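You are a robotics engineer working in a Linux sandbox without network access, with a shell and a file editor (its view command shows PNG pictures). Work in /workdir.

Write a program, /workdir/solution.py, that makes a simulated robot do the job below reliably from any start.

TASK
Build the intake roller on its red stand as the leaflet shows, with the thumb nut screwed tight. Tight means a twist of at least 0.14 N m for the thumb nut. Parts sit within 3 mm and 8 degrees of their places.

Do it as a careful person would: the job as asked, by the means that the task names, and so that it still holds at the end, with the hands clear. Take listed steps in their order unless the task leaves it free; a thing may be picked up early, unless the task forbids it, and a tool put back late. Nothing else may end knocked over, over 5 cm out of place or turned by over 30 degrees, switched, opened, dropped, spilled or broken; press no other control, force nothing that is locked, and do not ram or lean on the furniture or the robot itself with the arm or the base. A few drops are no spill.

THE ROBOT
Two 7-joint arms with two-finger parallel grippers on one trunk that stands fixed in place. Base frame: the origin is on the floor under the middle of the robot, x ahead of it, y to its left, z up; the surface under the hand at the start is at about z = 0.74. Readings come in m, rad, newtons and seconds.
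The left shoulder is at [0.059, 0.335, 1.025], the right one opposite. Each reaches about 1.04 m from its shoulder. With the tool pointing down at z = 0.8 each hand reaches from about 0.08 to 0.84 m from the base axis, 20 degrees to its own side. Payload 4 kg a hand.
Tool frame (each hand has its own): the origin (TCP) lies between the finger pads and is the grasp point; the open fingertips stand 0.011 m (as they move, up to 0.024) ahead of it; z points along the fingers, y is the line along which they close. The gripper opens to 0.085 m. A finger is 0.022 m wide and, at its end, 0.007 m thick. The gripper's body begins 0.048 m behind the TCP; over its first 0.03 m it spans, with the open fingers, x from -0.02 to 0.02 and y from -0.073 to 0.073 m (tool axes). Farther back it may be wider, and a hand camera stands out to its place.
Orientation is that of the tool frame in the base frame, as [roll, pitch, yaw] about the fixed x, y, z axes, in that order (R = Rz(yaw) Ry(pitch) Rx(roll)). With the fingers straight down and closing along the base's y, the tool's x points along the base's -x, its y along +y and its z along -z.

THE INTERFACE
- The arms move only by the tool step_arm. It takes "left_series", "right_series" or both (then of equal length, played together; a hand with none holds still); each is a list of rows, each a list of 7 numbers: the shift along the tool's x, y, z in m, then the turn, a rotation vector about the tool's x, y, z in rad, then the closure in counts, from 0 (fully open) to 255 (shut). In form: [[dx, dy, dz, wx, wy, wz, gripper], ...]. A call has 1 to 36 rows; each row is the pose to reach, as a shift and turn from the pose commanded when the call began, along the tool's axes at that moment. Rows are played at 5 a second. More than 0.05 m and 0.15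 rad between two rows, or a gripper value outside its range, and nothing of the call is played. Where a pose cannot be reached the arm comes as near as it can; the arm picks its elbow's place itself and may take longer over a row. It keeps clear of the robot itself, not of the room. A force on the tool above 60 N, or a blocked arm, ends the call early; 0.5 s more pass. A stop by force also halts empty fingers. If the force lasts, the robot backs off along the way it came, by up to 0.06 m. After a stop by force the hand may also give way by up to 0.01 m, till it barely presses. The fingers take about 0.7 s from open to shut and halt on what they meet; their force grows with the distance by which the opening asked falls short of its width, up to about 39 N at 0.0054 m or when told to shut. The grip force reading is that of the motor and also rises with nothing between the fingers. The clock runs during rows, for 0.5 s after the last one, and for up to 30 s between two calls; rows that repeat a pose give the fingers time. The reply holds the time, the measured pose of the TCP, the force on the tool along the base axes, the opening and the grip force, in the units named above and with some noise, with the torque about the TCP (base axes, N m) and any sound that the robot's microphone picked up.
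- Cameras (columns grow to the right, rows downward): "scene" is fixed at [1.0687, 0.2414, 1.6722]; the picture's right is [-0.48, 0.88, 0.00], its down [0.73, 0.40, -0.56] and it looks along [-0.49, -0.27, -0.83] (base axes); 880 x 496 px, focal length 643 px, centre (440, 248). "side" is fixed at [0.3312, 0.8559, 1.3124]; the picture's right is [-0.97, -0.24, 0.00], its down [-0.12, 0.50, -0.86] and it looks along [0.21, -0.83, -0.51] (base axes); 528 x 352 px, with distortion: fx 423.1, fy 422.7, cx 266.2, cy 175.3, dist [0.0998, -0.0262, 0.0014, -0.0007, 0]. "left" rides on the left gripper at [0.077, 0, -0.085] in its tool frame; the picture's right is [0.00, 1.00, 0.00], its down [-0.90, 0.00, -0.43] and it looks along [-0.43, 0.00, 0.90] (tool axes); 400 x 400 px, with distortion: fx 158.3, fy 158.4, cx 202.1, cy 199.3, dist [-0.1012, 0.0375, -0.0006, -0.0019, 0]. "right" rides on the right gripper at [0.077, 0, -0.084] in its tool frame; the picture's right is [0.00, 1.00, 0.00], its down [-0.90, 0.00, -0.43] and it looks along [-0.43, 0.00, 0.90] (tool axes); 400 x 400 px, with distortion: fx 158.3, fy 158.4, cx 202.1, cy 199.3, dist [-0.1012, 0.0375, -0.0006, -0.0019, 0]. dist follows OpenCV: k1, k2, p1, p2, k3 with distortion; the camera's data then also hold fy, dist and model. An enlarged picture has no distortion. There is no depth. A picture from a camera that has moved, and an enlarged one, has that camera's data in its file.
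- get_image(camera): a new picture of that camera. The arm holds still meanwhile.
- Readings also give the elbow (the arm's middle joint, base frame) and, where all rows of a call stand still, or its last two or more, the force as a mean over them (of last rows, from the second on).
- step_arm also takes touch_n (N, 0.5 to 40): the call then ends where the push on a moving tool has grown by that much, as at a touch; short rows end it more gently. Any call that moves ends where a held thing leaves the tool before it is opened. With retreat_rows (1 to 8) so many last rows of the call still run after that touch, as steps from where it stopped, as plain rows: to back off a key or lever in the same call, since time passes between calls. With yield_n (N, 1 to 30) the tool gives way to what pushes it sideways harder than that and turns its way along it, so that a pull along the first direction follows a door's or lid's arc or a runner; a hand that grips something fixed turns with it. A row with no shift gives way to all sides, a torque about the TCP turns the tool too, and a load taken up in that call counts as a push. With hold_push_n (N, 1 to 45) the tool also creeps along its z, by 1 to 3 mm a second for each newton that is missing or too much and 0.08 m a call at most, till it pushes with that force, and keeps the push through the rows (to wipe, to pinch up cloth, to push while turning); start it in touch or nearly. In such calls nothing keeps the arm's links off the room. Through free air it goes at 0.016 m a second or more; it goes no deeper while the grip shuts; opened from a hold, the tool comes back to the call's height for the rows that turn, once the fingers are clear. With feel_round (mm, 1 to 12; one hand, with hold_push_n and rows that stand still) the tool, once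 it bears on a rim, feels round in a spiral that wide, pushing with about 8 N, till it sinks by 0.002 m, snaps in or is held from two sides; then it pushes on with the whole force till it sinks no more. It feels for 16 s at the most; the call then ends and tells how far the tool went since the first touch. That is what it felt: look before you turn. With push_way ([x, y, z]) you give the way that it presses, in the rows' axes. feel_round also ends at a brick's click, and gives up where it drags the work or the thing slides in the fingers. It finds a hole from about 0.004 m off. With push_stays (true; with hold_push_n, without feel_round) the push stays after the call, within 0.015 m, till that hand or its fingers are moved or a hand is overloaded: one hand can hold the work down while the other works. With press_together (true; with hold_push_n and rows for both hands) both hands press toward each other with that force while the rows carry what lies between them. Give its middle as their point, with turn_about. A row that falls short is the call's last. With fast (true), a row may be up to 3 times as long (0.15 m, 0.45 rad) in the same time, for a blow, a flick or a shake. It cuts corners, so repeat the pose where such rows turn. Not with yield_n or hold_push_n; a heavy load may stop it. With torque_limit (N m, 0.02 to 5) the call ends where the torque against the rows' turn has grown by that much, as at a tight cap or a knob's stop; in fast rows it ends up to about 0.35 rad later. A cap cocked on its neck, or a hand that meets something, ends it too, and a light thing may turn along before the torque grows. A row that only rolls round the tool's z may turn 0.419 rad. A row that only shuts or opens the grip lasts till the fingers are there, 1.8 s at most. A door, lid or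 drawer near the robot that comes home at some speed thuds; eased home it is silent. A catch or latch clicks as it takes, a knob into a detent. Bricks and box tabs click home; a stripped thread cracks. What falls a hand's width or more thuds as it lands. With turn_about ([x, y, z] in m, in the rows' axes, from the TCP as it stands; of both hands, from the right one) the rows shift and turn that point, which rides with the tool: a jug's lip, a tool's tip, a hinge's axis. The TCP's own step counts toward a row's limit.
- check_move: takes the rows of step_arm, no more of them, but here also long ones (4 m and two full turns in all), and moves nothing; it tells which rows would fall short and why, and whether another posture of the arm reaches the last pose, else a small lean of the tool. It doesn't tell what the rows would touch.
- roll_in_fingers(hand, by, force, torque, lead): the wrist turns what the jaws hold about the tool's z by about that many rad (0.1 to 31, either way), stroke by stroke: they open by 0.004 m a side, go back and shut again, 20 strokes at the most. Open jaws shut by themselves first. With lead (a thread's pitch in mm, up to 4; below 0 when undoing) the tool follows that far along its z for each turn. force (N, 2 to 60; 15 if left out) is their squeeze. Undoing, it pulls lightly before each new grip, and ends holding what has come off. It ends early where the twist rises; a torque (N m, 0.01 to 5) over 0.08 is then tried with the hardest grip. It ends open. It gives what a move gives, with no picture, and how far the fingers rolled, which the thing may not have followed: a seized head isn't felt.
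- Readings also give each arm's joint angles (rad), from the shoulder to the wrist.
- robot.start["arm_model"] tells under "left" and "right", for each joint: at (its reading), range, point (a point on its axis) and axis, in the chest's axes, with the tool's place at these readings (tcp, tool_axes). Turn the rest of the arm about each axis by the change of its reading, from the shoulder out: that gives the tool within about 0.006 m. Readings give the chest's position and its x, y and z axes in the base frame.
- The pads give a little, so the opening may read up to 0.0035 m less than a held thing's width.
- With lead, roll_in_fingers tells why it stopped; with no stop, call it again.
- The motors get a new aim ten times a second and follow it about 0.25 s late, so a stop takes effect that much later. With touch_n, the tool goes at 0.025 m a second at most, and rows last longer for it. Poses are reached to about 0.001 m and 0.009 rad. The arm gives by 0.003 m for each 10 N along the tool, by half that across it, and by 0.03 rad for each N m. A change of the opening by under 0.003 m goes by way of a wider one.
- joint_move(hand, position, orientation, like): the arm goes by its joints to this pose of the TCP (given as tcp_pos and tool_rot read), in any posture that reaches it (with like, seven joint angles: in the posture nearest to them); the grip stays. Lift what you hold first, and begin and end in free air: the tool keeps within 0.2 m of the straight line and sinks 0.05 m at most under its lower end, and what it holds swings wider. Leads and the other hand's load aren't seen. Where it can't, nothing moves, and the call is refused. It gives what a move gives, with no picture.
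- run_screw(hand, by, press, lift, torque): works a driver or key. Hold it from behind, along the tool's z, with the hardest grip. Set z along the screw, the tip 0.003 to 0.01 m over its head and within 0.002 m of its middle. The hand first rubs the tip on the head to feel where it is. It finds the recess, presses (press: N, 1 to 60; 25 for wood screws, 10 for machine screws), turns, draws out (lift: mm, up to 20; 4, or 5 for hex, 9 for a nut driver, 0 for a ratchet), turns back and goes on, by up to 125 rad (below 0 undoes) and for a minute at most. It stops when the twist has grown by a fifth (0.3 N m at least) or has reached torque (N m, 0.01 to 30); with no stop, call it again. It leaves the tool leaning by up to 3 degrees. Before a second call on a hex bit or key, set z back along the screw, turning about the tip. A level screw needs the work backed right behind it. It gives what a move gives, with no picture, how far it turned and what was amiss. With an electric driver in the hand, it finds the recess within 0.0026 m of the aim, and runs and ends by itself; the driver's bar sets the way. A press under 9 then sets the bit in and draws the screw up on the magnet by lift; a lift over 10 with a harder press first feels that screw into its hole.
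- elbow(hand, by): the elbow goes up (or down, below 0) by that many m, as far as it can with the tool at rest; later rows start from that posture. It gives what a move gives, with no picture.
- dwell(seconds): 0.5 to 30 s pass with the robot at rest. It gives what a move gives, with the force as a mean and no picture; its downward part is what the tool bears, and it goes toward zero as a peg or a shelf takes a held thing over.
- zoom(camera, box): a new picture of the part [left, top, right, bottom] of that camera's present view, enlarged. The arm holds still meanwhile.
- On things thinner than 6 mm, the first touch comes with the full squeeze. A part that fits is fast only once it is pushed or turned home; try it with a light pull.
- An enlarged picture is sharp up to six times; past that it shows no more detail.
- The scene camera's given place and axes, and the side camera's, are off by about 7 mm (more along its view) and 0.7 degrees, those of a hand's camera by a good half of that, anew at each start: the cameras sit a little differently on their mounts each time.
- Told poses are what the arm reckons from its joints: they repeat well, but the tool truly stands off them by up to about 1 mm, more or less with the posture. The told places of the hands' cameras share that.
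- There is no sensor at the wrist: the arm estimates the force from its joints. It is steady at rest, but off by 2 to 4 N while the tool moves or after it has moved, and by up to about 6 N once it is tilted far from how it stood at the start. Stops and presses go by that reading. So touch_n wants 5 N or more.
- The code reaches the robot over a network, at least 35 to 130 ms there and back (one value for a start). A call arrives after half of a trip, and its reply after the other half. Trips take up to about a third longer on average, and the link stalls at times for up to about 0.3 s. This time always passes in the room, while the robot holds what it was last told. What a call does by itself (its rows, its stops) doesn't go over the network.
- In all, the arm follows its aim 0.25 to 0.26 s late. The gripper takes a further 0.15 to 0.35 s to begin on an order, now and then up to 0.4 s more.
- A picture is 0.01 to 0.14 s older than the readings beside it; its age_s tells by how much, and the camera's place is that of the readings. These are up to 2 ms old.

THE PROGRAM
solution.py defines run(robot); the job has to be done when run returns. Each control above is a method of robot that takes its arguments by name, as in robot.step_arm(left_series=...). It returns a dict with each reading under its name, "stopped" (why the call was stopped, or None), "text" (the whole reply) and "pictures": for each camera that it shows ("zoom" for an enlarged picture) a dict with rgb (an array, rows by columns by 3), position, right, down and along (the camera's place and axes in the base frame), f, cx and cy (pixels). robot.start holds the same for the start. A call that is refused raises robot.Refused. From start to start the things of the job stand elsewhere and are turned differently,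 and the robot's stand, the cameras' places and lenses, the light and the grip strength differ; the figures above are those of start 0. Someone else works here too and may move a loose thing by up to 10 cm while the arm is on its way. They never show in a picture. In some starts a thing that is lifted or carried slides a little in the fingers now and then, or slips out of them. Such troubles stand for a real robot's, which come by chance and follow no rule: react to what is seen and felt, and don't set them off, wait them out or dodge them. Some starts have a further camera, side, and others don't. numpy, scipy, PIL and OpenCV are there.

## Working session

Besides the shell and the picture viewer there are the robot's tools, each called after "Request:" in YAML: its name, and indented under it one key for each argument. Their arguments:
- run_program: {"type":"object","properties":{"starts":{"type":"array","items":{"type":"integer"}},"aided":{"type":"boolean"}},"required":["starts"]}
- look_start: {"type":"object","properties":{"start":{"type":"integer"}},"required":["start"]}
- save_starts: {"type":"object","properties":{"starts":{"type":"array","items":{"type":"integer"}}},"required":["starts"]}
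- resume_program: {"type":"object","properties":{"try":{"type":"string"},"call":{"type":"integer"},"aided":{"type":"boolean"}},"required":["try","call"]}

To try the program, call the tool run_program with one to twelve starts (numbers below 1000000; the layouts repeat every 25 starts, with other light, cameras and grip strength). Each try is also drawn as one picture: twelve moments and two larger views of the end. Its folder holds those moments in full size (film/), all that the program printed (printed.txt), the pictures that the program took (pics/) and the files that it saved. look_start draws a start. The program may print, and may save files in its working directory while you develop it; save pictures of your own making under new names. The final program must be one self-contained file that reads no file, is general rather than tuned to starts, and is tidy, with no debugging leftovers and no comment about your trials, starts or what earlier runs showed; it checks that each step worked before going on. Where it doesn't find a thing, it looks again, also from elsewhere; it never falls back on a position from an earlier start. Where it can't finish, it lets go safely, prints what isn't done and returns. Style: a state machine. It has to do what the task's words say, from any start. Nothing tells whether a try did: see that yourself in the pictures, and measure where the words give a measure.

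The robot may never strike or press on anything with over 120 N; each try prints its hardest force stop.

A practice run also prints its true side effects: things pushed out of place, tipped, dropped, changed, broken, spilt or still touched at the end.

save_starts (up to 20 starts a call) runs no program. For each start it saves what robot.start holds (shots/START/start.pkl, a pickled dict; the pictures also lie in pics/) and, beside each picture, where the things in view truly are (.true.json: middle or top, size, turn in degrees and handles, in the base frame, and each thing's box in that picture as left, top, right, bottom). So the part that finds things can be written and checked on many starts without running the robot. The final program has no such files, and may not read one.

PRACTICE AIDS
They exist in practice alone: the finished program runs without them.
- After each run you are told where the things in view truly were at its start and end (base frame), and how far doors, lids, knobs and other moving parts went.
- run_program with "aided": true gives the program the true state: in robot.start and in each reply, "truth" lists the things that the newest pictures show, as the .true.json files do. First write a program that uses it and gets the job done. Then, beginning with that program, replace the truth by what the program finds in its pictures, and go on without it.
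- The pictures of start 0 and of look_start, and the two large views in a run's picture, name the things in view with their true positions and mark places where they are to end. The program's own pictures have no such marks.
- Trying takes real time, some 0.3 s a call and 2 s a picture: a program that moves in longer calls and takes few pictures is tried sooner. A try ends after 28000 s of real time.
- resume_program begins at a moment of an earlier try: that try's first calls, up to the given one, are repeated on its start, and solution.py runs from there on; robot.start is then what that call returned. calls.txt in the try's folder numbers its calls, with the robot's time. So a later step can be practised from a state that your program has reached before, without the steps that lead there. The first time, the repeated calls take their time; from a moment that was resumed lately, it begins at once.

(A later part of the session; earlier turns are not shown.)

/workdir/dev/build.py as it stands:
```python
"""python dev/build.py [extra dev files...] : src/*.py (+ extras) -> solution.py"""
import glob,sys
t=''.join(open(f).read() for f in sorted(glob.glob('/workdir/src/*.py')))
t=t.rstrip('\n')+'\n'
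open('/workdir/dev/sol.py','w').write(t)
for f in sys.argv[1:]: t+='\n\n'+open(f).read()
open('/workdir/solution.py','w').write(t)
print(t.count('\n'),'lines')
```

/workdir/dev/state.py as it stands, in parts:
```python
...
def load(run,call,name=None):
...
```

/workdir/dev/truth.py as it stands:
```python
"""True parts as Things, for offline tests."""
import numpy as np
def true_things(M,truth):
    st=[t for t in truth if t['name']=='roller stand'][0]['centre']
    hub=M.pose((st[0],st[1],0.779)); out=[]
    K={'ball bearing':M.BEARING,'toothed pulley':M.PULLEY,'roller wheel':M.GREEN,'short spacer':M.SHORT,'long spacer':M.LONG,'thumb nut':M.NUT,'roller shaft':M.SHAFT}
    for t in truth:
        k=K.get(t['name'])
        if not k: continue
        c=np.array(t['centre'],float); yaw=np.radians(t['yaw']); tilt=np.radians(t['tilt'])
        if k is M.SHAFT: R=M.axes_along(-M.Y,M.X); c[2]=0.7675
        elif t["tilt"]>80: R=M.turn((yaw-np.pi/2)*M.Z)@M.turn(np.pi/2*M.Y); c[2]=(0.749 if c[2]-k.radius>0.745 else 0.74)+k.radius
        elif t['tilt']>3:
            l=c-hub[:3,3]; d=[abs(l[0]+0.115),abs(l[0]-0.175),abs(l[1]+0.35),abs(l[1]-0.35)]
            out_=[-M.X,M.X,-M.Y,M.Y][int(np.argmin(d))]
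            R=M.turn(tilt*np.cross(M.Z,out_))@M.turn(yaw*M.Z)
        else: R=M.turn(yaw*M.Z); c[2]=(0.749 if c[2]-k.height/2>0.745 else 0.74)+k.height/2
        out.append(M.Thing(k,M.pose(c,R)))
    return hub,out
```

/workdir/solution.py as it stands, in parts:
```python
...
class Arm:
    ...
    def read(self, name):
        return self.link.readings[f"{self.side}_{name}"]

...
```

```bash
cd /workdir && time python -W ignore /tmp/w/h2.py spacer,bearing,nut,wheel,pulley 020_start1014 020_start1016 020_start1010 020_start1000 020_start1002 020_start1005
```

```text
== ball bearing 35 min e 0.29 c 0.00 s -0.3 err approach [ 0.8 22.8] false 373 *0.90/1.00/112.1 *0.84/1.00/110.4 *0.77/1.00/104.8 *0.77/1.00/94.4 *0.75/1.00/91.6
   start1016 49 s True e 0.75 c 0.93 s 57.4 [-2.8 -1.7  0.3] ang 2 true 36 free 37 [np.float64(0.46)]
   start1010 58 a True e 0.76 c 1.00 s 92.8 [ 0.2 -1.7 -0.6] ang 0 true 0 free 5 [np.float64(0.97)]
   start1000 72 a False e 0.32 c 0.35 s 0.6 [-13.5   8.   11.1] ang 80 true 0 free 80 [np.float64(1.0)]
   start1005 81 a False e 0.29 c 0.00 s -0.3 [ -6.4 -17.5  13.1] ang 83 true 0 free 83 [np.float64(1.0)]
== green wheel 51 min e 0.32 c 0.21 s 2.0 err approach [ 0.7 21.3] false 30 0.48/0.00/14.4 0.46/0.00/13.9 0.46/0.00/13.9 0.47/0.00/13.1 0.45/0.00/13.0
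   start1014 70 a False e 0.33 c 0.56 s 6.9 [  0.4 -15.9  14.1] ang 72 true 0 free 72 [np.float64(1.0)]
   start1014 102 s False e 0.32 c 0.60 s 2.8 [11.  10.1 12.5] ang 59 true 0 free 59 [np.float64(1.0)]
   start1014 165 s False e 0.32 c 0.21 s 2.0 [13.7  9.3 15.8] ang 86 true 0 free 86 [np.float64(1.0)]
   start1014 222 s False e 0.40 c 0.98 s 13.9 [-5.  14.9 18.9] ang 74 true 0 free 74 [np.float64(1.0)]
   start1014 264 s False e 0.34 c 0.42 s 8.0 [ 5.7 17.7 -4.3] ang 5 true 0 free 5 [np.float64(1.0)]
   start1016 45 s False e 0.46 c 0.62 s 17.9 [-18.4   8.    9.3] ang 90 true 13 free 77 [np.float64(1.0)]
   start1016 104 s False e 0.36 c 0.91 s 8.7 [-15.7 -10.9   8.5] ang 89 true 13 free 87 [np.float64(1.0)]
   start1016 113 s False e 0.38 c 0.92 s 11.7 [ -0.2 -19.4   8.2] ang 77 true 13 free 89 [np.float64(1.0)]
   start1016 170 s False e 0.37 c 0.88 s 15.8 [-11.9   1.1  16.6] ang 44 true 13 free 56 [np.float64(1.0)]
   start1016 171 s False e 0.37 c 1.00 s 11.2 [-16.1  -9.2  12.6] ang 60 true 13 free 52 [np.float64(1.0)]
   start1016 239 s False e 0.43 c 0.55 s 13.9 [-17.5   8.8   9.2] ang 90 true 13 free 77 [np.float64(1.0)]
   start1010 70 a True e 0.78 c 1.00 s 109.5 [ 0.7 -1.3 -0.6] ang 0 true 0 free 1 [np.float64(0.93)]
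   start1000 39 s True e 0.81 c 1.00 s 128.9 [ 0.6 -0.4  0.4] ang 18 true 13 free 13 [np.float64(0.69)]
   start1000 43 s False e 0.39 c 0.85 s 11.7 [16.3 -4.6  6.6] ang 76 true 13 free 89 [np.float64(1.0)]
   start1000 46 s False e 0.38 c 0.73 s 10.5 [18.2 -4.1 16.2] ang 76 true 13 free 89 [np.float64(1.0)]
   start1000 116 a True e 0.78 c 1.00 s 107.7 [-0.1 -0.2  0.6] ang 18 true 13 free 13 [np.float64(0.5)]
== long spacer 9 min e 0.73 c 0.52 s 36.9 err approach [0.7 0.8] false 14 0.75/0.00/33.8 0.74/0.00/32.8 0.73/0.00/32.6 0.71/0.00/32.4 0.71/0.00/31.8
== orange wheel 51 min e 0.32 c 0.33 s 4.0 err approach [ 0.6 22.5] false 25 0.44/1.00/32.1 0.40/0.92/25.7 0.39/0.51/20.2 0.39/0.17/9.0 0.38/0.00/8.3
   start1014 142 s False e 0.32 c 0.53 s 5.7 [-14.   10.7   6.5] ang 11 true 0 free 11 [np.float64(1.0)]
   start1016 28 s False e 0.34 c 0.77 s 10.1 [ 7.7 15.3 17.8] ang 32 true 12 free 27 [np.float64(1.0)]
   start1016 35 s False e 0.32 c 0.80 s 4.0 [ 7.9 15.9 17.3] ang 33 true 12 free 28 [np.float64(1.0)]
   start1016 127 s False e 0.38 c 0.50 s 17.3 [  7.8 -17.2   8.9] ang 10 true 12 free 20 [np.float64(1.0)]
   start1016 131 s False e 0.38 c 0.47 s 18.0 [  9.  -16.6  10. ] ang 10 true 12 free 22 [np.float64(1.0)]
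   start1016 193 s False e 0.38 c 0.99 s 12.3 [-12.1 -15.7   7.2] ang 84 true 12 free 87 [np.float64(1.0)]
   start1016 197 s False e 0.35 c 0.33 s 11.5 [11.6 12.1 -8.2] ang 12 true 12 free 0 [np.float64(1.0)]
   start1016 198 s False e 0.38 c 1.00 s 11.4 [-10.4 -17.7   9.6] ang 85 true 12 free 87 [np.float64(1.0)]
   start1016 229 s False e 0.33 c 0.93 s 4.2 [11.8 16.1 14. ] ang 45 true 12 free 52 [np.float64(1.0)]
   start1010 134 a True e 0.82 c 1.00 s 116.9 [ 1.5 -0.8 -0.6] ang 0 true 0 free 1 [np.float64(0.96)]
   start1002 74 a False e 0.37 c 0.62 s 14.8 [-14.6 -12.6  11.6] ang 22 true 20 free 38 [np.float64(1.0)]
   start1005 19 s False e 0.40 c 0.64 s 7.3 [  0.7 -19.1  15.8] ang 88 true 0 free 88 [np.float64(1.0)]
   start1005 25 s False e 0.34 c 0.69 s 6.2 [  1.3 -17.3  12.5] ang 73 true 0 free 73 [np.float64(1.0)]
== short spacer 17 min e 0.27 c 0.09 s -0.8 err approach [ 0.9 20.3] false 19 *0.88/1.00/49.4 0.67/0.00/27.7 0.43/0.55/11.9 0.43/0.61/11.5 0.43/0.54/11.4
   start1010 75 a True e 0.88 c 1.00 s 50.2 [ 0.8 -1.4 -0.6] ang 0 true 0 free 0 [np.float64(0.98)]
   start1000 89 a False e 0.27 c 0.09 s -0.8 [14.  14.3  3.8] ang 88 true 0 free 88 [np.float64(1.0)]
   start1002 87 a False e 0.40 c 0.61 s 7.3 [1.  7.  7.3] ang 42 true 0 free 42 [np.float64(1.0)]
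   start1005 99 a False e 0.44 c 0.44 s 11.7 [  5.8   9.  -10.3] ang 54 true 0 free 54 [np.float64(1.0)]
   start1005 105 a False e 0.50 c 1.00 s 9.3 [-7.7  4.2  4.8] ang 53 true 0 free 53 [np.float64(1.0)]
== thumb nut 23 min e 0.74 c 1.00 s 28.6 err approach [0.6 1.8] false 0 
   start1010 252 a True e 0.83 c 1.00 s 34.2 [ 1.7  0.4 -0.6] ang 0 true 0 free 0 [np.float64(0.98)]
== toothed pulley 15 min e 0.82 c 0.80 s 60.7 err approach [0.8 1.4] false 2 *0.82/1.00/77.6 *0.80/1.00/61.4
real	5m20.068s
user	10m1.291s
sys	0m5.766s
```

```bash
cd /workdir && python - <<'E'
import pickle,numpy as np
R=pickle.load(open('/tmp/w/h2.pkl','rb'))
for r in R:
    if not r[1] and r[5]: print(r[0],r[2:5],'e %.2f c %.2f s %.1f'%r[6:9],r[9].round(0),'free %.0f'%r[12])
E
grep -n "TROUBLE" runs/020_start10{14,16,10,00,02,05}/log.txt | cut -c1-160
```

```text
toothed pulley ('start1014', 100, 's') e 0.82 c 1.00 s 77.6 [20. 58.  9.] free 1
toothed pulley ('start1014', 126, 'a') e 0.80 c 1.00 s 61.4 [21. 59.  9.] free 1
short spacer ('start1010', 115, 'a') e 0.88 c 1.00 s 49.4 [ -1. -35.  -1.] free 0
ball bearing ('start1010', 154, 's') e 0.77 c 1.00 s 104.8 [-50.  45.  -1.] free 0
ball bearing ('start1010', 180, 'a') e 0.77 c 1.00 s 94.4 [-50.  42.  -1.] free 5
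ball bearing ('start1010', 190, 's') e 0.90 c 1.00 s 112.1 [78. 67. -1.] free 2
ball bearing ('start1010', 216, 'a') e 0.75 c 1.00 s 91.6 [79. 66. -1.] free 5
ball bearing ('start1010', 228, 's') e 0.84 c 1.00 s 110.4 [78. 66. -1.] free 2
ball bearing ('start1010', 245, 'a') e 0.78 c 1.00 s 90.4 [78. 65. -1.] free 1
runs/020_start1014/log.txt:194:TROUBLE the right hand was stopped on its way
runs/020_start1014/log.txt:310:TROUBLE the green wheel was not gripped
runs/020_start1014/log.txt:478:TROUBLE the long spacer cannot be gripped where it lies
runs/020_start1014/log.txt:576:TROUBLE the orange wheel was not gripped
runs/020_start1010/log.txt:243:TROUBLE the left hand was stopped on its way
runs/020_start1010/log.txt:552:TROUBLE the left hand was stopped on its way
runs/020_start1010/log.txt:601:TROUBLE the ball bearing was not gripped
```

```bash
cd /workdir && time python -W ignore /tmp/w/p2.py lay $(seq 0 24) 2>&1 | tail -40 | cut -c1-220
```

```text
1 23s 
0 36s short spacer r4.5 t0 
2 46s 
3 37s 
4 23s 
5 31s 
6 52s 
7 52s 
8 33s 
9 38s 
10 28s 
11 31s 
12 45s 
13 28s 
15 34s 
14 39s 
17 24s 
16 33s 
19 29s 
18 39s 
20 29s 
21 31s 
22 31s 
23 44s 
24 28s 
real	7m19.669s
user	13m20.402s
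sys	0m19.785s
```

```bash
cd /workdir && python dev/build.py dev/trace.py && python -c "import ast;ast.parse(open('solution.py').read())"
```

```text
1837 lines
```

Request:
run_program:
  starts: [2003,2006,2007,2008,2012,2015,2018,2019,2021,2022,2023,2024]

```text
start 2003: the program ran to its end; ended at 886 s after 430 calls; force stops 0; side effects: none; picture: runs/021_start2003/film.png
truly, at the start (base frame, m): roller shaft middle [0.74, -0.08, 0.767], turned 0.0 degrees; ball bearing middle [0.738, 0.254, 0.753], turned 100.0 degrees; toothed pulley middle [0.549, -0.481, 0.749], turned -142.0 degrees; roller wheel middle [0.763, 0.198, 0.759], turned 90.0 degrees; short spacer middle [0.659, -0.373, 0.755], turned -66.0 degrees; roller wheel middle [0.671, -0.454, 0.755], turned 16.0 degrees; long spacer middle [0.628, 0.112, 0.764], turned 6.0 degrees; roller wheel middle [0.663, 0.042, 0.759], turned 176.0 degrees; short spacer middle [0.491, -0.043, 0.755], turned -98.0 degrees; roller wheel middle [0.669, -0.285, 0.759], turned -42.0 degrees; ball bearing middle [0.697, -0.16, 0.753], turned -10.0 degrees; thumb nut middle [0.643, -0.195, 0.759], turned 65.0 degrees; roller stand middle [0.605, -0.08, 0.764], turned -90.0 degrees; roller board middle [0.635, -0.08, 0.753], turned -90.0 degrees; leaflet middle [0.895, -0.08, 0.873], turned -90.0 degrees
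truly, at the end (base frame, m): roller shaft middle [0.605, -0.08, 0.867], turned 147.0 degrees; ball bearing middle [0.605, -0.08, 0.794], turned 89.0 degrees; toothed pulley middle [0.605, -0.08, 0.807], turned -151.0 degrees; roller wheel middle [0.605, -0.08, 0.941], turned 89.0 degrees; short spacer middle [0.605, -0.08, 0.842], turned -44.0 degrees; roller wheel middle [0.605, -0.08, 0.909], turned 30.0 degrees; long spacer middle [0.605, -0.08, 0.884], turned 6.0 degrees; roller wheel middle [0.605, -0.08, 0.859], turned 150.0 degrees; short spacer middle [0.604, -0.08, 0.925], turned -130.0 degrees; roller wheel middle [0.605, -0.08, 0.826], turned -30.0 degrees; ball bearing middle [0.605, -0.08, 0.956], turned 29.0 degrees; thumb nut middle [0.605, -0.08, 0.973], turned 58.0 degrees; roller stand middle [0.605, -0.08, 0.764], turned -90.0 degrees; roller board middle [0.635, -0.08, 0.753], turned -90.0 degrees
The roller is built and the thumb nut is tight.

start 2006: the program ran to its end; ended at 1095 s after 571 calls; force stops 0; side effects: none; picture: runs/021_start2006/film.png
truly, at the start (base frame, m): roller shaft middle [0.74, -0.13, 0.767], turned 0.0 degrees; ball bearing middle [0.693, -0.076, 0.753], turned -5.0 degrees; toothed pulley middle [0.656, -0.319, 0.758], turned -108.0 degrees; roller wheel middle [0.56, 0.1, 0.759], turned -44.0 degrees; short spacer middle [0.696, -0.128, 0.755], turned -151.0 degrees; roller wheel middle [0.568, -0.564, 0.75], turned -180.0 degrees; long spacer middle [0.649, 0.277, 0.755], turned -58.0 degrees; roller wheel middle [0.707, 0.135, 0.759], turned -96.0 degrees; short spacer middle [0.51, -0.169, 0.755], turned -106.0 degrees; roller wheel middle [0.658, -0.478, 0.759], turned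 140.0 degrees; ball bearing middle [0.64, 0.057, 0.753], turned -157.0 degrees; thumb nut middle [0.745, -0.348, 0.759], turned -106.0 degrees; roller stand middle [0.605, -0.13, 0.764], turned -90.0 degrees; roller board middle [0.635, -0.13, 0.753], turned -90.0 degrees
truly, at the end (base frame, m): roller shaft middle [0.605, -0.13, 0.867], turned 146.0 degrees; ball bearing middle [0.605, -0.13, 0.956], turned -34.0 degrees; toothed pulley middle [0.605, -0.13, 0.807], turned -94.0 degrees; roller wheel middle [0.605, -0.13, 0.941], turned -34.0 degrees; short spacer middle [0.605, -0.13, 0.925], turned -170.0 degrees; roller wheel middle [0.605, -0.13, 0.859], turned -154.0 degrees; long spacer middle [0.604, -0.13, 0.884], turned -87.0 degrees; roller wheel middle [0.605, -0.13, 0.909], turned -94.0 degrees; short spacer middle [0.605, -0.13, 0.842], turned -127.0 degrees; roller wheel middle [0.605, -0.13, 0.826], turned 146.0 degrees; ball bearing middle [0.605, -0.13, 0.794], turned -153.0 degrees; thumb nut middle [0.605, -0.13, 0.973], turned -89.0 degrees; roller stand middle [0.605, -0.13, 0.764], turned -90.0 degrees; roller board middle [0.635, -0.13, 0.753], turned -90.0 degrees
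CARRY: the ball bearing has left the fingers
GRIP: the ball bearing was not gripped
GRIP: the ball bearing was not gripped
The roller is built and the thumb nut is tight.

start 2007: the program ran to its end; ended at 960 s after 483 calls; force stops 0; side effects: none; picture: runs/021_start2007/film.png
truly, at the start (base frame, m): roller shaft middle [0.74, -0.08, 0.767], turned 0.0 degrees; ball bearing middle [0.756, 0.066, 0.753], turned 88.0 degrees; toothed pulley middle [0.739, -0.419, 0.758], turned -151.0 degrees; roller wheel middle [0.472, 0.013, 0.755], turned 14.0 degrees; short spacer middle [0.649, -0.26, 0.755], turned 141.0 degrees; roller wheel middle [0.59, -0.508, 0.75], turned -121.0 degrees; long spacer middle [0.519, -0.063, 0.764], turned 23.0 degrees; roller wheel middle [0.727, 0.273, 0.758], turned 160.0 degrees; short spacer middle [0.762, 0.132, 0.755], turned -37.0 degrees; roller wheel middle [0.776, -0.338, 0.759], turned 120.0 degrees; ball bearing middle [0.6, 0.012, 0.753], turned 75.0 degrees; thumb nut middle [0.456, -0.058, 0.75], turned 147.0 degrees; roller stand middle [0.605, -0.08, 0.764], turned -90.0 degrees; roller board middle [0.635, -0.08, 0.753], turned -90.0 degrees; leaflet middle [0.895, -0.08, 0.873], turned -90.0 degrees
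truly, at the end (base frame, m): roller shaft middle [0.605, -0.08, 0.867], turned -33.0 degrees; ball bearing middle [0.605, -0.08, 0.956], turned 88.0 degrees; toothed pulley middle [0.605, -0.08, 0.807], turned -91.0 degrees; roller wheel middle [0.605, -0.08, 0.941], turned 88.0 degrees; short spacer middle [0.605, -0.08, 0.842], turned 156.0 degrees; roller wheel middle [0.605, -0.08, 0.859], turned -92.0 degrees; long spacer middle [0.605, -0.08, 0.884], turned -11.0 degrees; roller wheel middle [0.605, -0.08, 0.909], turned 89.0 degrees; short spacer middle [0.605, -0.08, 0.925], turned -67.0 degrees; roller wheel middle [0.605, -0.08, 0.826], turned 149.0 degrees; ball bearing middle [0.605, -0.08, 0.794], turned 89.0 degrees; thumb nut middle [0.605, -0.08, 0.973], turned 98.0 degrees; roller stand middle [0.605, -0.08, 0.764], turned -90.0 degrees; roller board middle [0.635, -0.08, 0.753], turned -90.0 degrees
CARRY: the orange wheel has left the fingers
The roller is built and the thumb nut is tight.

start 2008: the program ran to its end; ended at 851 s after 418 calls; force stops 0; side effects: none; picture: runs/021_start2008/film.png
truly, at the start (base frame, m): roller shaft middle [0.79, 0.07, 0.767], turned 0.0 degrees; ball bearing middle [0.673, 0.45, 0.744], turned 162.0 degrees; toothed pulley middle [0.536, -0.31, 0.749], turned 120.0 degrees; roller wheel middle [0.61, 0.3, 0.759], turned -44.0 degrees; short spacer middle [0.827, -0.204, 0.755], turned -134.0 degrees; roller wheel middle [0.722, -0.167, 0.759], turned 67.0 degrees; long spacer middle [0.692, 0.16, 0.764], turned -163.0 degrees; roller wheel middle [0.771, 0.372, 0.759], turned 133.0 degrees; short spacer middle [0.706, 0.334, 0.755], turned 150.0 degrees; roller wheel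 middle [0.719, -0.295, 0.756], turned 160.0 degrees; ball bearing middle [0.534, 0.063, 0.751], turned -148.0 degrees; thumb nut middle [0.706, -0.229, 0.759], turned 162.0 degrees; roller stand middle [0.655, 0.07, 0.764], turned -90.0 degrees; roller board middle [0.685, 0.07, 0.753], turned -90.0 degrees
truly, at the end (base frame, m): roller shaft middle [0.655, 0.07, 0.867], turned -34.0 degrees; ball bearing middle [0.655, 0.07, 0.794], turned 146.0 degrees; toothed pulley middle [0.655, 0.07, 0.807], turned 86.0 degrees; roller wheel middle [0.655, 0.07, 0.826], turned -34.0 degrees; short spacer middle [0.655, 0.069, 0.925], turned -110.0 degrees; roller wheel middle [0.655, 0.07, 0.909], turned 86.0 degrees; long spacer middle [0.655, 0.07, 0.884], turned -168.0 degrees; roller wheel middle [0.655, 0.07, 0.859], turned 86.0 degrees; short spacer middle [0.655, 0.07, 0.842], turned 131.0 degrees; roller wheel middle [0.655, 0.07, 0.941], turned 146.0 degrees; ball bearing middle [0.655, 0.07, 0.956], turned -94.0 degrees; thumb nut middle [0.655, 0.07, 0.973], turned 161.0 degrees
The roller is built and the thumb nut is tight.

start 2012: the program ran to its end; ended at 862 s after 412 calls; force stops 0; side effects: none; picture: runs/021_start2012/film.png
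truly, at the start (base frame, m): roller shaft middle [0.74, -0.08, 0.767], turned 0.0 degrees; ball bearing middle [0.675, 0.116, 0.753], turned 35.0 degrees; toothed pulley middle [0.758, -0.315, 0.758], turned 92.0 degrees; roller wheel middle [0.56, 0.15, 0.759], turned -44.0 degrees; short spacer middle [0.406, -0.09, 0.746], turned 8.0 degrees; roller wheel middle [0.61, -0.499, 0.75], turned -127.0 degrees; long spacer middle [0.643, 0.197, 0.764], turned 8.0 degrees; roller wheel middle [0.745, 0.237, 0.759], turned -46.0 degrees; short spacer middle [0.648, 0.289, 0.75], turned -180.0 degrees; roller wheel middle [0.706, -0.402, 0.759], turned 4.0 degrees; ball bearing middle [0.472, -0.079, 0.744], turned -9.0 degrees; thumb nut middle [0.701, -0.295, 0.759], turned -3.0 degrees; roller stand middle [0.605, -0.08, 0.764], turned -90.0 degrees; roller board middle [0.635, -0.08, 0.753], turned -90.0 degrees
truly, at the end (base frame, m): roller shaft middle [0.605, -0.08, 0.867], turned 147.0 degrees; ball bearing middle [0.605, -0.08, 0.794], turned 27.0 degrees; toothed pulley middle [0.605, -0.08, 0.807], turned 87.0 degrees; roller wheel middle [0.605, -0.08, 0.941], turned -33.0 degrees; short spacer middle [0.605, -0.08, 0.842], turned -25.0 degrees; roller wheel middle [0.605, -0.08, 0.859], turned -94.0 degrees; long spacer middle [0.605, -0.08, 0.884], turned -7.0 degrees; roller wheel middle [0.605, -0.08, 0.909], turned -94.0 degrees; short spacer middle [0.605, -0.08, 0.925], turned -179.0 degrees; roller wheel middle [0.605, -0.08, 0.826], turned 26.0 degrees; ball bearing middle [0.605, -0.08, 0.956], turned -93.0 degrees; thumb nut middle [0.605, -0.08, 0.973], turned 13.0 degrees; roller stand middle [0.605, -0.08, 0.764], turned -90.0 degrees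; roller board middle [0.635, -0.08, 0.753], turned -90.0 degrees
The roller is built and the thumb nut is tight.

start 2015: the program ran to its end; ended at 857 s after 415 calls; force stops 0; side effects: none; picture: runs/021_start2015/film.png
truly, at the start (base frame, m): roller shaft middle [0.74, -0.03, 0.767], turned 0.0 degrees; ball bearing middle [0.723, 0.166, 0.753], turned -78.0 degrees; toothed pulley middle [0.577, -0.442, 0.749], turned -68.0 degrees; roller wheel middle [0.658, 0.171, 0.759], turned 9.0 degrees; short spacer middle [0.469, 0.007, 0.751], turned 91.0 degrees; roller wheel middle [0.73, -0.203, 0.759], turned 167.0 degrees; long spacer middle [0.514, 0.077, 0.764], turned 0.0 degrees; roller wheel middle [0.73, 0.286, 0.759], turned -155.0 degrees; short spacer middle [0.65, 0.372, 0.746], turned -104.0 degrees; roller wheel middle [0.754, -0.417, 0.75], turned 49.0 degrees; ball bearing middle [0.666, -0.235, 0.753], turned -143.0 degrees; thumb nut middle [0.469, -0.045, 0.752], turned 95.0 degrees; roller stand middle [0.605, -0.03, 0.764], turned -90.0 degrees; roller board middle [0.635, -0.03, 0.753], turned -90.0 degrees
truly, at the end (base frame, m): roller shaft middle [0.605, -0.03, 0.867], turned -34.0 degrees; ball bearing middle [0.605, -0.03, 0.956], turned -94.0 degrees; toothed pulley middle [0.605, -0.03, 0.807], turned -32.0 degrees; roller wheel middle [0.605, -0.03, 0.941], turned 26.0 degrees; short spacer middle [0.605, -0.03, 0.925], turned -90.0 degrees; roller wheel middle [0.605, -0.03, 0.859], turned -154.0 degrees; long spacer middle [0.604, -0.03, 0.884], turned 11.0 degrees; roller wheel middle [0.605, -0.03, 0.909], turned -154.0 degrees; short spacer middle [0.605, -0.03, 0.842], turned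 -134.0 degrees; roller wheel middle [0.605, -0.03, 0.826], turned 86.0 degrees; ball bearing middle [0.605, -0.03, 0.794], turned -151.0 degrees; thumb nut middle [0.605, -0.03, 0.973], turned -25.0 degrees
The roller is built and the thumb nut is tight.

start 2018: the program ran to its end; ended at 902 s after 456 calls; force stops 0; side effects: none; picture: runs/021_start2018/film.png
truly, at the start (base frame, m): roller shaft middle [0.74, -0.13, 0.767], turned 0.0 degrees; ball bearing middle [0.667, 0.128, 0.753], turned 169.0 degrees; toothed pulley middle [0.551, -0.562, 0.749], turned -141.0 degrees; roller wheel middle [0.79, 0.141, 0.757], turned -2.0 degrees; short spacer middle [0.754, -0.292, 0.755], turned 61.0 degrees; roller wheel middle [0.661, -0.502, 0.755], turned -141.0 degrees; long spacer middle [0.639, 0.276, 0.755], turned -98.0 degrees; roller wheel middle [0.705, 0.282, 0.75], turned -3.0 degrees; short spacer middle [0.623, 0.013, 0.755], turned 38.0 degrees; roller wheel middle [0.677, -0.246, 0.759], turned -130.0 degrees; ball bearing middle [0.457, -0.111, 0.744], turned -65.0 degrees; thumb nut middle [0.664, -0.354, 0.759], turned -117.0 degrees; roller stand middle [0.605, -0.13, 0.764], turned -90.0 degrees; roller board middle [0.635, -0.13, 0.753], turned -90.0 degrees
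truly, at the end (base frame, m): roller shaft middle [0.605, -0.13, 0.867], turned 146.0 degrees; ball bearing middle [0.605, -0.13, 0.794], turned 148.0 degrees; toothed pulley middle [0.605, -0.13, 0.807], turned -92.0 degrees; roller wheel middle [0.605, -0.13, 0.941], turned -92.0 degrees; short spacer middle [0.605, -0.13, 0.842], turned 74.0 degrees; roller wheel middle [0.605, -0.13, 0.909], turned -92.0 degrees; long spacer middle [0.605, -0.13, 0.884], turned -111.0 degrees; roller wheel middle [0.605, -0.13, 0.859], turned -32.0 degrees; short spacer middle [0.605, -0.13, 0.925], turned 38.0 degrees; roller wheel middle [0.605, -0.13, 0.826], turned -92.0 degrees; ball bearing middle [0.605, -0.13, 0.956], turned -32.0 degrees; thumb nut middle [0.605, -0.13, 0.973], turned -109.0 degrees; roller stand middle [0.605, -0.13, 0.764], turned -90.0 degrees; roller board middle [0.635, -0.13, 0.753], turned -90.0 degrees
The roller is built and the thumb nut is tight.

start 2019: the program ran to its end; ended at 830 s after 408 calls; force stops 0; side effects: none; picture: runs/021_start2019/film.png
truly, at the start (base frame, m): roller shaft middle [0.74, 0.02, 0.767], turned 0.0 degrees; ball bearing middle [0.623, 0.121, 0.753], turned -102.0 degrees; toothed pulley middle [0.555, -0.2, 0.758], turned -67.0 degrees; roller wheel middle [0.692, 0.352, 0.759], turned -155.0 degrees; short spacer middle [0.679, 0.12, 0.755], turned 70.0 degrees; roller wheel middle [0.662, -0.31, 0.759], turned 132.0 degrees; long spacer middle [0.765, 0.256, 0.764], turned 136.0 degrees; roller wheel middle [0.504, 0.042, 0.759], turned 85.0 degrees; short spacer middle [0.666, 0.264, 0.755], turned 0.0 degrees; roller wheel middle [0.512, -0.375, 0.75], turned 24.0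 degrees; ball bearing middle [0.691, -0.193, 0.753], turned 44.0 degrees; thumb nut middle [0.749, -0.265, 0.759], turned 58.0 degrees; roller stand middle [0.605, 0.02, 0.764], turned -90.0 degrees; roller board middle [0.635, 0.02, 0.753], turned -90.0 degrees
truly, at the end (base frame, m): roller shaft middle [0.605, 0.02, 0.867], turned -34.0 degrees; ball bearing middle [0.605, 0.02, 0.794], turned -94.0 degrees; toothed pulley middle [0.605, 0.02, 0.807], turned -94.0 degrees; roller wheel middle [0.605, 0.02, 0.941], turned -154.0 degrees; short spacer middle [0.604, 0.02, 0.925], turned 54.0 degrees; roller wheel middle [0.605, 0.02, 0.909], turned 146.0 degrees; long spacer middle [0.605, 0.02, 0.884], turned 105.0 degrees; roller wheel middle [0.605, 0.02, 0.859], turned 86.0 degrees; short spacer middle [0.605, 0.02, 0.842], turned -27.0 degrees; roller wheel middle [0.605, 0.02, 0.826], turned 26.0 degrees; ball bearing middle [0.605, 0.02, 0.956], turned 26.0 degrees; thumb nut middle [0.605, 0.02, 0.973], turned 73.0 degrees
The roller is built and the thumb nut is tight.

start 2021: the program ran to its end; ended at 765 s after 495 calls; force stops 0; side effects: none; picture: runs/021_start2021/film.png
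truly, at the start (base frame, m): roller shaft middle [0.74, -0.08, 0.767], turned 0.0 degrees; ball bearing middle [0.658, 0.307, 0.744], turned 67.0 degrees; toothed pulley middle [0.721, -0.429, 0.758], turned -160.0 degrees; roller wheel middle [0.56, 0.15, 0.759], turned -44.0 degrees; short spacer middle [0.601, -0.464, 0.746], turned 87.0 degrees; roller wheel middle [0.514, -0.447, 0.755], turned 95.0 degrees; long spacer middle [0.691, 0.103, 0.764], turned 172.0 degrees; roller wheel middle [0.665, 0.21, 0.759], turned 48.0 degrees; short spacer middle [0.73, 0.169, 0.755], turned 159.0 degrees; roller wheel middle [0.701, -0.352, 0.759], turned -142.0 degrees; ball bearing middle [0.621, 0.019, 0.753], turned -54.0 degrees; thumb nut middle [0.644, -0.286, 0.759], turned 109.0 degrees; roller stand middle [0.605, -0.08, 0.764], turned -90.0 degrees; roller board middle [0.635, -0.08, 0.753], turned -90.0 degrees
truly, at the end (base frame, m): roller shaft middle [0.605, -0.08, 0.867], turned 150.0 degrees; ball bearing middle [0.658, 0.307, 0.744], turned 67.0 degrees; toothed pulley middle [0.605, -0.08, 0.807], turned -150.0 degrees; roller wheel middle [0.56, 0.15, 0.759], turned -44.0 degrees; short spacer middle [0.601, -0.464, 0.746], turned 87.0 degrees; roller wheel middle [0.605, -0.08, 0.909], turned 90.0 degrees; long spacer middle [0.605, -0.08, 0.884], turned 162.0 degrees; roller wheel middle [0.605, -0.08, 0.859], turned 30.0 degrees; short spacer middle [0.605, -0.08, 0.843], turned 113.0 degrees; roller wheel middle [0.605, -0.08, 0.826], turned -90.0 degrees; ball bearing middle [0.605, -0.08, 0.794], turned -30.0 degrees; thumb nut middle [0.644, -0.286, 0.759], turned 109.0 degrees; roller stand middle [0.605, -0.08, 0.764], turned -90.0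 degrees; roller board middle [0.635, -0.08, 0.753], turned -90.0 degrees
CHOOSE: the short spacer cannot be gripped where it lies
CHOOSE: the short spacer cannot be gripped where it lies
CHOOSE: the short spacer cannot be gripped where it lies
CHOOSE: the short spacer cannot be gripped where it lies
Not done: fit the short spacer, fit the green wheel, fit the ball bearing, fit the thumb nut, screw the thumb nut tight.

start 2022: the program ran to its end; ended at 936 s after 445 calls; force stops 0; side effects: none; picture: runs/021_start2022/film.png
truly, at the start (base frame, m): roller shaft middle [0.74, -0.08, 0.767], turned 0.0 degrees; ball bearing middle [0.491, -0.002, 0.753], turned 118.0 degrees; toothed pulley middle [0.606, -0.482, 0.749], turned 12.0 degrees; roller wheel middle [0.471, -0.075, 0.755], turned -52.0 degrees; short spacer middle [0.487, -0.501, 0.746], turned -146.0 degrees; roller wheel middle [0.686, -0.445, 0.756], turned 137.0 degrees; long spacer middle [0.746, 0.195, 0.764], turned -46.0 degrees; roller wheel middle [0.648, 0.158, 0.759], turned 26.0 degrees; short spacer middle [0.763, 0.099, 0.755], turned -54.0 degrees; roller wheel middle [0.752, -0.235, 0.759], turned -70.0 degrees; ball bearing middle [0.666, -0.265, 0.753], turned 7.0 degrees; thumb nut middle [0.493, -0.413, 0.759], turned 98.0 degrees; roller stand middle [0.605, -0.08, 0.764], turned -90.0 degrees; roller board middle [0.635, -0.08, 0.753], turned -90.0 degrees
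truly, at the end (base frame, m): roller shaft middle [0.605, -0.08, 0.867], turned 147.0 degrees; ball bearing middle [0.605, -0.08, 0.956], turned 87.0 degrees; toothed pulley middle [0.605, -0.08, 0.807], turned 28.0 degrees; roller wheel middle [0.605, -0.08, 0.941], turned -93.0 degrees; short spacer middle [0.605, -0.08, 0.842], turned -121.0 degrees; roller wheel middle [0.605, -0.08, 0.909], turned 147.0 degrees; long spacer middle [0.605, -0.08, 0.884], turned -79.0 degrees; roller wheel middle [0.605, -0.08, 0.859], turned 27.0 degrees; short spacer middle [0.605, -0.08, 0.925], turned -74.0 degrees; roller wheel middle [0.605, -0.08, 0.826], turned -32.0 degrees; ball bearing middle [0.605, -0.08, 0.794], turned 28.0 degrees; thumb nut middle [0.605, -0.08, 0.973], turned 104.0 degrees; roller stand middle [0.605, -0.08, 0.764], turned -90.0 degrees; roller board middle [0.635, -0.08, 0.753], turned -90.0 degrees
The roller is built and the thumb nut is tight.

start 2023: the program ran to its end; ended at 884 s after 434 calls; force stops 0; side effects: none; picture: runs/021_start2023/film.png
truly, at the start (base frame, m): roller shaft middle [0.74, -0.13, 0.767], turned 0.0 degrees; ball bearing middle [0.669, -0.272, 0.753], turned -108.0 degrees; toothed pulley middle [0.536, -0.509, 0.749], turned -111.0 degrees; roller wheel middle [0.771, 0.175, 0.759], turned -56.0 degrees; short spacer middle [0.504, -0.118, 0.755], turned 161.0 degrees; roller wheel middle [0.64, -0.521, 0.75], turned -110.0 degrees; long spacer middle [0.699, -0.062, 0.764], turned -153.0 degrees; roller wheel middle [0.67, 0.25, 0.75], turned -46.0 degrees; short spacer middle [0.471, -0.021, 0.746], turned -43.0 degrees; roller wheel middle [0.725, -0.442, 0.759],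 turned -176.0 degrees; ball bearing middle [0.762, 0.029, 0.753], turned -88.0 degrees; thumb nut middle [0.738, -0.345, 0.759], turned 65.0 degrees; roller stand middle [0.605, -0.13, 0.764], turned -90.0 degrees; roller board middle [0.635, -0.13, 0.753], turned -90.0 degrees; leaflet middle [0.893, -0.115, 0.873], turned -90.0 degrees
truly, at the end (base frame, m): roller shaft middle [0.605, -0.13, 0.867], turned 146.0 degrees; ball bearing middle [0.605, -0.13, 0.794], turned -95.0 degrees; toothed pulley middle [0.605, -0.13, 0.807], turned -94.0 degrees; roller wheel middle [0.605, -0.13, 0.941], turned -95.0 degrees; short spacer middle [0.605, -0.13, 0.842], turned 125.0 degrees; roller wheel middle [0.605, -0.13, 0.859], turned -95.0 degrees; long spacer middle [0.605, -0.13, 0.884], turned 157.0 degrees; roller wheel middle [0.605, -0.13, 0.909], turned -95.0 degrees; short spacer middle [0.605, -0.13, 0.925], turned -140.0 degrees; roller wheel middle [0.605, -0.13, 0.826], turned -155.0 degrees; ball bearing middle [0.605, -0.13, 0.956], turned -95.0 degrees; thumb nut middle [0.605, -0.13, 0.973], turned 90.0 degrees; roller stand middle [0.605, -0.13, 0.764], turned -90.0 degrees; roller board middle [0.635, -0.13, 0.753], turned -90.0 degrees
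The roller is built and the thumb nut is tight.

start 2024: the program ran to its end; ended at 945 s after 479 calls; force stops 0; side effects: none; picture: runs/021_start2024/film.png
truly, at the start (base frame, m): roller shaft middle [0.74, -0.08, 0.767], turned 0.0 degrees; ball bearing middle [0.413, -0.068, 0.744], turned 65.0 degrees; toothed pulley middle [0.47, -0.106, 0.754], turned 8.0 degrees; roller wheel middle [0.56, 0.15, 0.759], turned -44.0 degrees; short spacer middle [0.657, -0.35, 0.755], turned 158.0 degrees; roller wheel middle [0.67, -0.423, 0.759], turned 149.0 degrees; long spacer middle [0.707, 0.213, 0.764], turned -173.0 degrees; roller wheel middle [0.65, 0.136, 0.759], turned -79.0 degrees; short spacer middle [0.752, 0.252, 0.755], turned -39.0 degrees; roller wheel middle [0.535, -0.497, 0.75], turned -32.0 degrees; ball bearing middle [0.776, -0.341, 0.753], turned -131.0 degrees; thumb nut middle [0.657, -0.173, 0.759], turned -93.0 degrees; roller stand middle [0.605, -0.08, 0.764], turned -90.0 degrees; roller board middle [0.635, -0.08, 0.753], turned -90.0 degrees
truly, at the end (base frame, m): roller shaft middle [0.605, -0.08, 0.867], turned 145.0 degrees; ball bearing middle [0.605, -0.08, 0.956], turned 25.0 degrees; toothed pulley middle [0.605, -0.08, 0.807], turned -33.0 degrees; roller wheel middle [0.605, -0.08, 0.941], turned -35.0 degrees; short spacer middle [0.605, -0.08, 0.925], turned 166.0 degrees; roller wheel middle [0.605, -0.08, 0.859], turned 149.0 degrees; long spacer middle [0.605, -0.079, 0.884], turned 155.0 degrees; roller wheel middle [0.605, -0.08, 0.909], turned -95.0 degrees; short spacer middle [0.605, -0.08, 0.842], turned -74.0 degrees; roller wheel middle [0.605, -0.08, 0.826], turned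 -34.0 degrees; ball bearing middle [0.605, -0.08, 0.794], turned -96.0 degrees; thumb nut middle [0.605, -0.08, 0.973], turned -95.0 degrees; roller stand middle [0.605, -0.08, 0.764], turned -90.0 degrees; roller board middle [0.635, -0.08, 0.753], turned -90.0 degrees
CARRY: the short spacer has left the fingers
The roller is built and the thumb nut is tight.
```

```bash
cd /workdir && grep -n -E "^(CHOOSE|APPROACH|GRIP|TROUBLE|SURVEY|RECOVER|GIVE|SET_|  loose)" runs/021_start2021/log.txt | cut -c1-420
```

```text
35:SURVEY shaft real 108 call 45 
118:  loose [('orang', '[664.,210.,759.]', 0), ('short', '[729.,169.,755.]', 0), ('short', '[655.,308.,746.]', 0), ('green', '[560.,149.,759.]', 0), ('shaft', '[739.,-80.,767.]', 90), ('long ', '[690.,103.,764.]', 0), ('ball ', '[548.,1.,753.]', 0), ('green', '[701.,-352.,759.]', 0), ('orang', '[514.,-447.,755.]', 12), ('tooth', '[721.,-429.,758.]', 0), ('short', '[602.,-464.,746.]', 0), ('thumb', '[644.,-286.,759.]'
119:CHOOSE shaft real 483 call 117 
120:APPROACH shaft real 500 call 117 right cost 2.2 tilt 90 head -90>90 open 29
125:GRIP shaft real 525 call 122 right cost 2.3 tilt 90 head -90>90 open 29
153:CHOOSE ball bearing real 581 call 141 
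157:APPROACH ball bearing real 591 call 144 left cost 0.4 tilt 54 head -114>-90 open 45
164:GRIP ball bearing real 613 call 151 left cost 0.6 tilt 54 head -118>-90 open 45
192:CHOOSE toothed pulley real 655 call 169 
194:APPROACH toothed pulley real 668 call 170 right cost 0.3 tilt 54 head 64>75 open 58
200:GRIP toothed pulley real 681 call 176 right cost 0.4 tilt 54 head 64>75 open 58
228:CHOOSE green wheel real 722 call 194 
230:APPROACH green wheel real 733 call 195 right cost 0.3 tilt 54 head 38>90 open 67
235:GRIP green wheel real 743 call 200 right cost 0.3 tilt 54 head 38>90 open 67
263:CHOOSE short spacer real 774 call 218 
265:APPROACH short spacer real 796 call 219 right cost 0.3 tilt 54 head 58>90 open 37
273:CHOOSE short spacer real 813 call 226 
275:APPROACH short spacer real 826 call 227 left cost 0.3 tilt 54 head -74>-90 open 37
284:CHOOSE short spacer real 844 call 234 
286:APPROACH short spacer real 851 call 235 left cost 0.4 tilt 54 head -45>-90 open 37
291:GRIP short spacer real 858 call 240 left cost 0.4 tilt 54 head -45>-90 open 37
319:CHOOSE orange wheel real 890 call 258 
321:APPROACH orange wheel real 908 call 259 left cost 0.3 tilt 54 head -72>-90 open 67
326:GRIP orange wheel real 918 call 264 left cost 0.3 tilt 54 head -72>-90 open 67
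354:CHOOSE long spacer real 958 call 282 
356:APPROACH long spacer real 963 call 283 left cost 0.4 tilt 54 head -74>-90 open 37
363:GRIP long spacer real 974 call 289 left cost 0.4 tilt 54 head -74>-90 open 37
391:CHOOSE orange wheel real 1009 call 307 
393:APPROACH orange wheel real 1024 call 308 right cost 0.4 tilt 54 head 80>75 open 67
400:GRIP orange wheel real 1037 call 314 right cost 0.4 tilt 54 head 80>75 open 67
428:CHOOSE short spacer real 1074 call 332 
430:TROUBLE the short spacer cannot be gripped where it lies
431:RECOVER short spacer real 1089 call 333 
432:SURVEY short spacer real 1092 call 334 
459:  loose [('green', '[559.,149.,759.]', 0), ('ball ', '[658.,306.,744.]', 0), ('short', '[601.,-464.,746.]', 0), ('thumb', '[643.,-286.,759.]', 0)]
460:CHOOSE short spacer real 1190 call 372 
461:APPROACH short spacer real 1196 call 372 right cost 0.3 tilt 54 head 59>75 open 37
469:CHOOSE short spacer real 1211 call 379 
471:TROUBLE the short spacer cannot be gripped where it lies
472:RECOVER short spacer real 1222 call 380 
473:SURVEY short spacer real 1226 call 381 
501:  loose [('green', '[560.,150.,759.]', 0), ('ball ', '[658.,306.,744.]', 0), ('thumb', '[644.,-288.,759.]', 0), ('short', '[601.,-465.,746.]', 0)]
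502:CHOOSE short spacer real 1319 call 420 
503:APPROACH short spacer real 1323 call 420 right cost 0.3 tilt 54 head 61>75 open 37
511:CHOOSE short spacer real 1335 call 427 
513:TROUBLE the short spacer cannot be gripped where it lies
514:RECOVER short spacer real 1344 call 428 
515:SURVEY short spacer real 1348 call 429 
555:  loose [('short', '[656.,306.,750.]', 24), ('green', '[560.,149.,759.]', 0), ('short', '[601.,-464.,746.]', 0), ('thumb', '[644.,-286.,759.]', 0)]
556:CHOOSE short spacer real 1441 call 477 
557:APPROACH short spacer real 1445 call 477 right cost 0.3 tilt 54 head 62>75 open 37
565:CHOOSE short spacer real 1455 call 484 
567:APPROACH short spacer real 1461 call 485 left cost 0.9 tilt 35 head -71>-90 open 37
576:CHOOSE short spacer real 1472 call 492 
579:TROUBLE the short spacer cannot be gripped where it lies
580:GIVE_UP short spacer real 1478 call 494 
```

```bash
cd /workdir && grep -n -E "TROUBLE|SET_ASIDE|REGRIP" runs/021_*/log.txt | cut -c1-200; grep -c OFFER runs/021_*/log.txt; cat dev/state.py dev/rep.py
```

```text
runs/021_start2006/log.txt:481:TROUBLE the ball bearing has left the fingers
runs/021_start2006/log.txt:523:TROUBLE the ball bearing was not gripped
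runs/021_start2006/log.txt:561:TROUBLE the ball bearing was not gripped
runs/021_start2007/log.txt:302:TROUBLE the orange wheel has left the fingers
runs/021_start2021/log.txt:430:TROUBLE the short spacer cannot be gripped where it lies
runs/021_start2021/log.txt:471:TROUBLE the short spacer cannot be gripped where it lies
runs/021_start2021/log.txt:513:TROUBLE the short spacer cannot be gripped where it lies
runs/021_start2021/log.txt:579:TROUBLE the short spacer cannot be gripped where it lies
runs/021_start2024/log.txt:420:TROUBLE the short spacer has left the fingers
runs/021_start2003/log.txt:12
runs/021_start2006/log.txt:12
runs/021_start2007/log.txt:12
runs/021_start2008/log.txt:12
runs/021_start2012/log.txt:12
runs/021_start2015/log.txt:12
runs/021_start2018/log.txt:18
runs/021_start2019/log.txt:12
runs/021_start2021/log.txt:8
runs/021_start2022/log.txt:12
runs/021_start2023/log.txt:12
runs/021_start2024/log.txt:12
"""Jobs saved by dev/trace.py, rebuilt offline with readings made from each arm's goal."""
import sys,pickle,io,re,numpy as np
sys.path.insert(0,'/workdir/dev')
import sol as M
from sol import *
np.set_printoptions(precision=3,suppress=True,linewidth=200)
def load(run,call,name=None):
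    readings=pickle.load(open('/workdir/shots/%d/start.pkl'%(int(run.split('start')[1])%25),'rb'))
    class U(pickle.Unpickler):
        def persistent_load(s,k): return None if k=='robot' else readings if k=='readings' else getattr(M,k)
    with open('/workdir/runs/%s/states.pkl'%run,'rb') as f:
        while True:
            n,nm,data=pickle.load(f)
            if n==call and name in(None,nm): break
    job=U(io.BytesIO(data)).load()
    for l in open('/workdir/runs/%s/log.txt'%run):
        m=re.match(r'  #(\d+) \S+ (\w) .* w ([\d.]+) q (\[.*?\])',l)
        if m and int(m[1])<=call:
            s='left' if m[2]=='l' else 'right'; readings[s+'_joint angles']=eval(m[4]); readings[s+'_width']=float(m[3])/1000
    for a in job.arms: put(a,a.goal)
    return job
def put(a,frame,joints=None,width=None):
    a.goal=frame; a.link.readings.update({a.side+'_tcp_pos':frame[:3,3],a.side+'_tool_rot':Rotation.from_matrix(frame[:3,:3]).as_euler('xyz')})
    if joints is not None: a.link.readings[a.side+'_joint angles']=joints
    if width is not None: a.link.readings[a.side+'_width']=width
"""Views saved by dev/trace.py, rebuilt for offline tests."""
import sys,pickle,glob,numpy as np,cv2,time
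sys.path.insert(0,'/workdir/dev')
from vis import *
KINDS={k.name:k for k in (*LEAFLET_ORDER,HUB,TIP)}
class Rec(dict):
    def __missing__(x,k):
        if k!='view': raise KeyError(k)
        a=FA(x['side'],x['mount']); a.mount_error=x['err']; a.pose=x['tool']; a.grey=x['grey']; a.width=x['width']
        a.load=Thing(KINDS[x['load'][0]],x['load'][1]) if x['load'] else None
        v=View(x['pic'],a,x['point']); Rec.kept.append(x); x['view']=v
        if len(Rec.kept)>6: Rec.kept.pop(0).pop('view',None)
        return v
    kept=[]
def views(run): return [Rec(x) for x in pickle.load(open(glob.glob(f'/workdir/runs/{run}/views.pkl')[0],'rb'))]
def many(items,cols=4,size=300):
    ims=[]
    for run,nos in items:
        V=views(run)
        for n in nos:
            x=V[n]
            if x['fits']:
                f=x['fits'][-1]; ims.append(draw(x['view'],FIGURES[KINDS[f[0]]],f[1],size=size,label='%s %d %s %.2f %.2f'%(run[9:],n,f[0][:9],f[2],f[3])))
            else:
                im=cv2.resize(x['pic']['rgb'],(size,size),interpolation=cv2.INTER_AREA); cv2.putText(im,'%s %d'%(run[9:],n),(3,14),0,0.45,(255,255,0),1); ims.append(im)
    mont(ims,cols,'/workdir/dev/m1.png',rgb=True)
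def show(run,nos,cols=4,size=280,V=None):
    V=V or views(run); ims=[]
    for n in nos:
        x=V[n]
        if x['fits']:
            f=x['fits'][-1]; ims.append(draw(x['view'],FIGURES[KINDS[f[0]]],f[1],size=size,label='%d %s %.2f %.2f'%(n,f[0][:9],f[2],f[3])))
        else:
            im=cv2.resize(x['pic']['rgb'],(size,size),interpolation=cv2.INTER_AREA); cv2.putText(im,str(n),(3,14),0,0.45,(255,255,0),1); ims.append(im)
    mont(ims,cols,'/workdir/dev/m1.png',rgb=True)
if __name__=='__main__': show(sys.argv[1],[int(n) for n in sys.argv[2:]])
```

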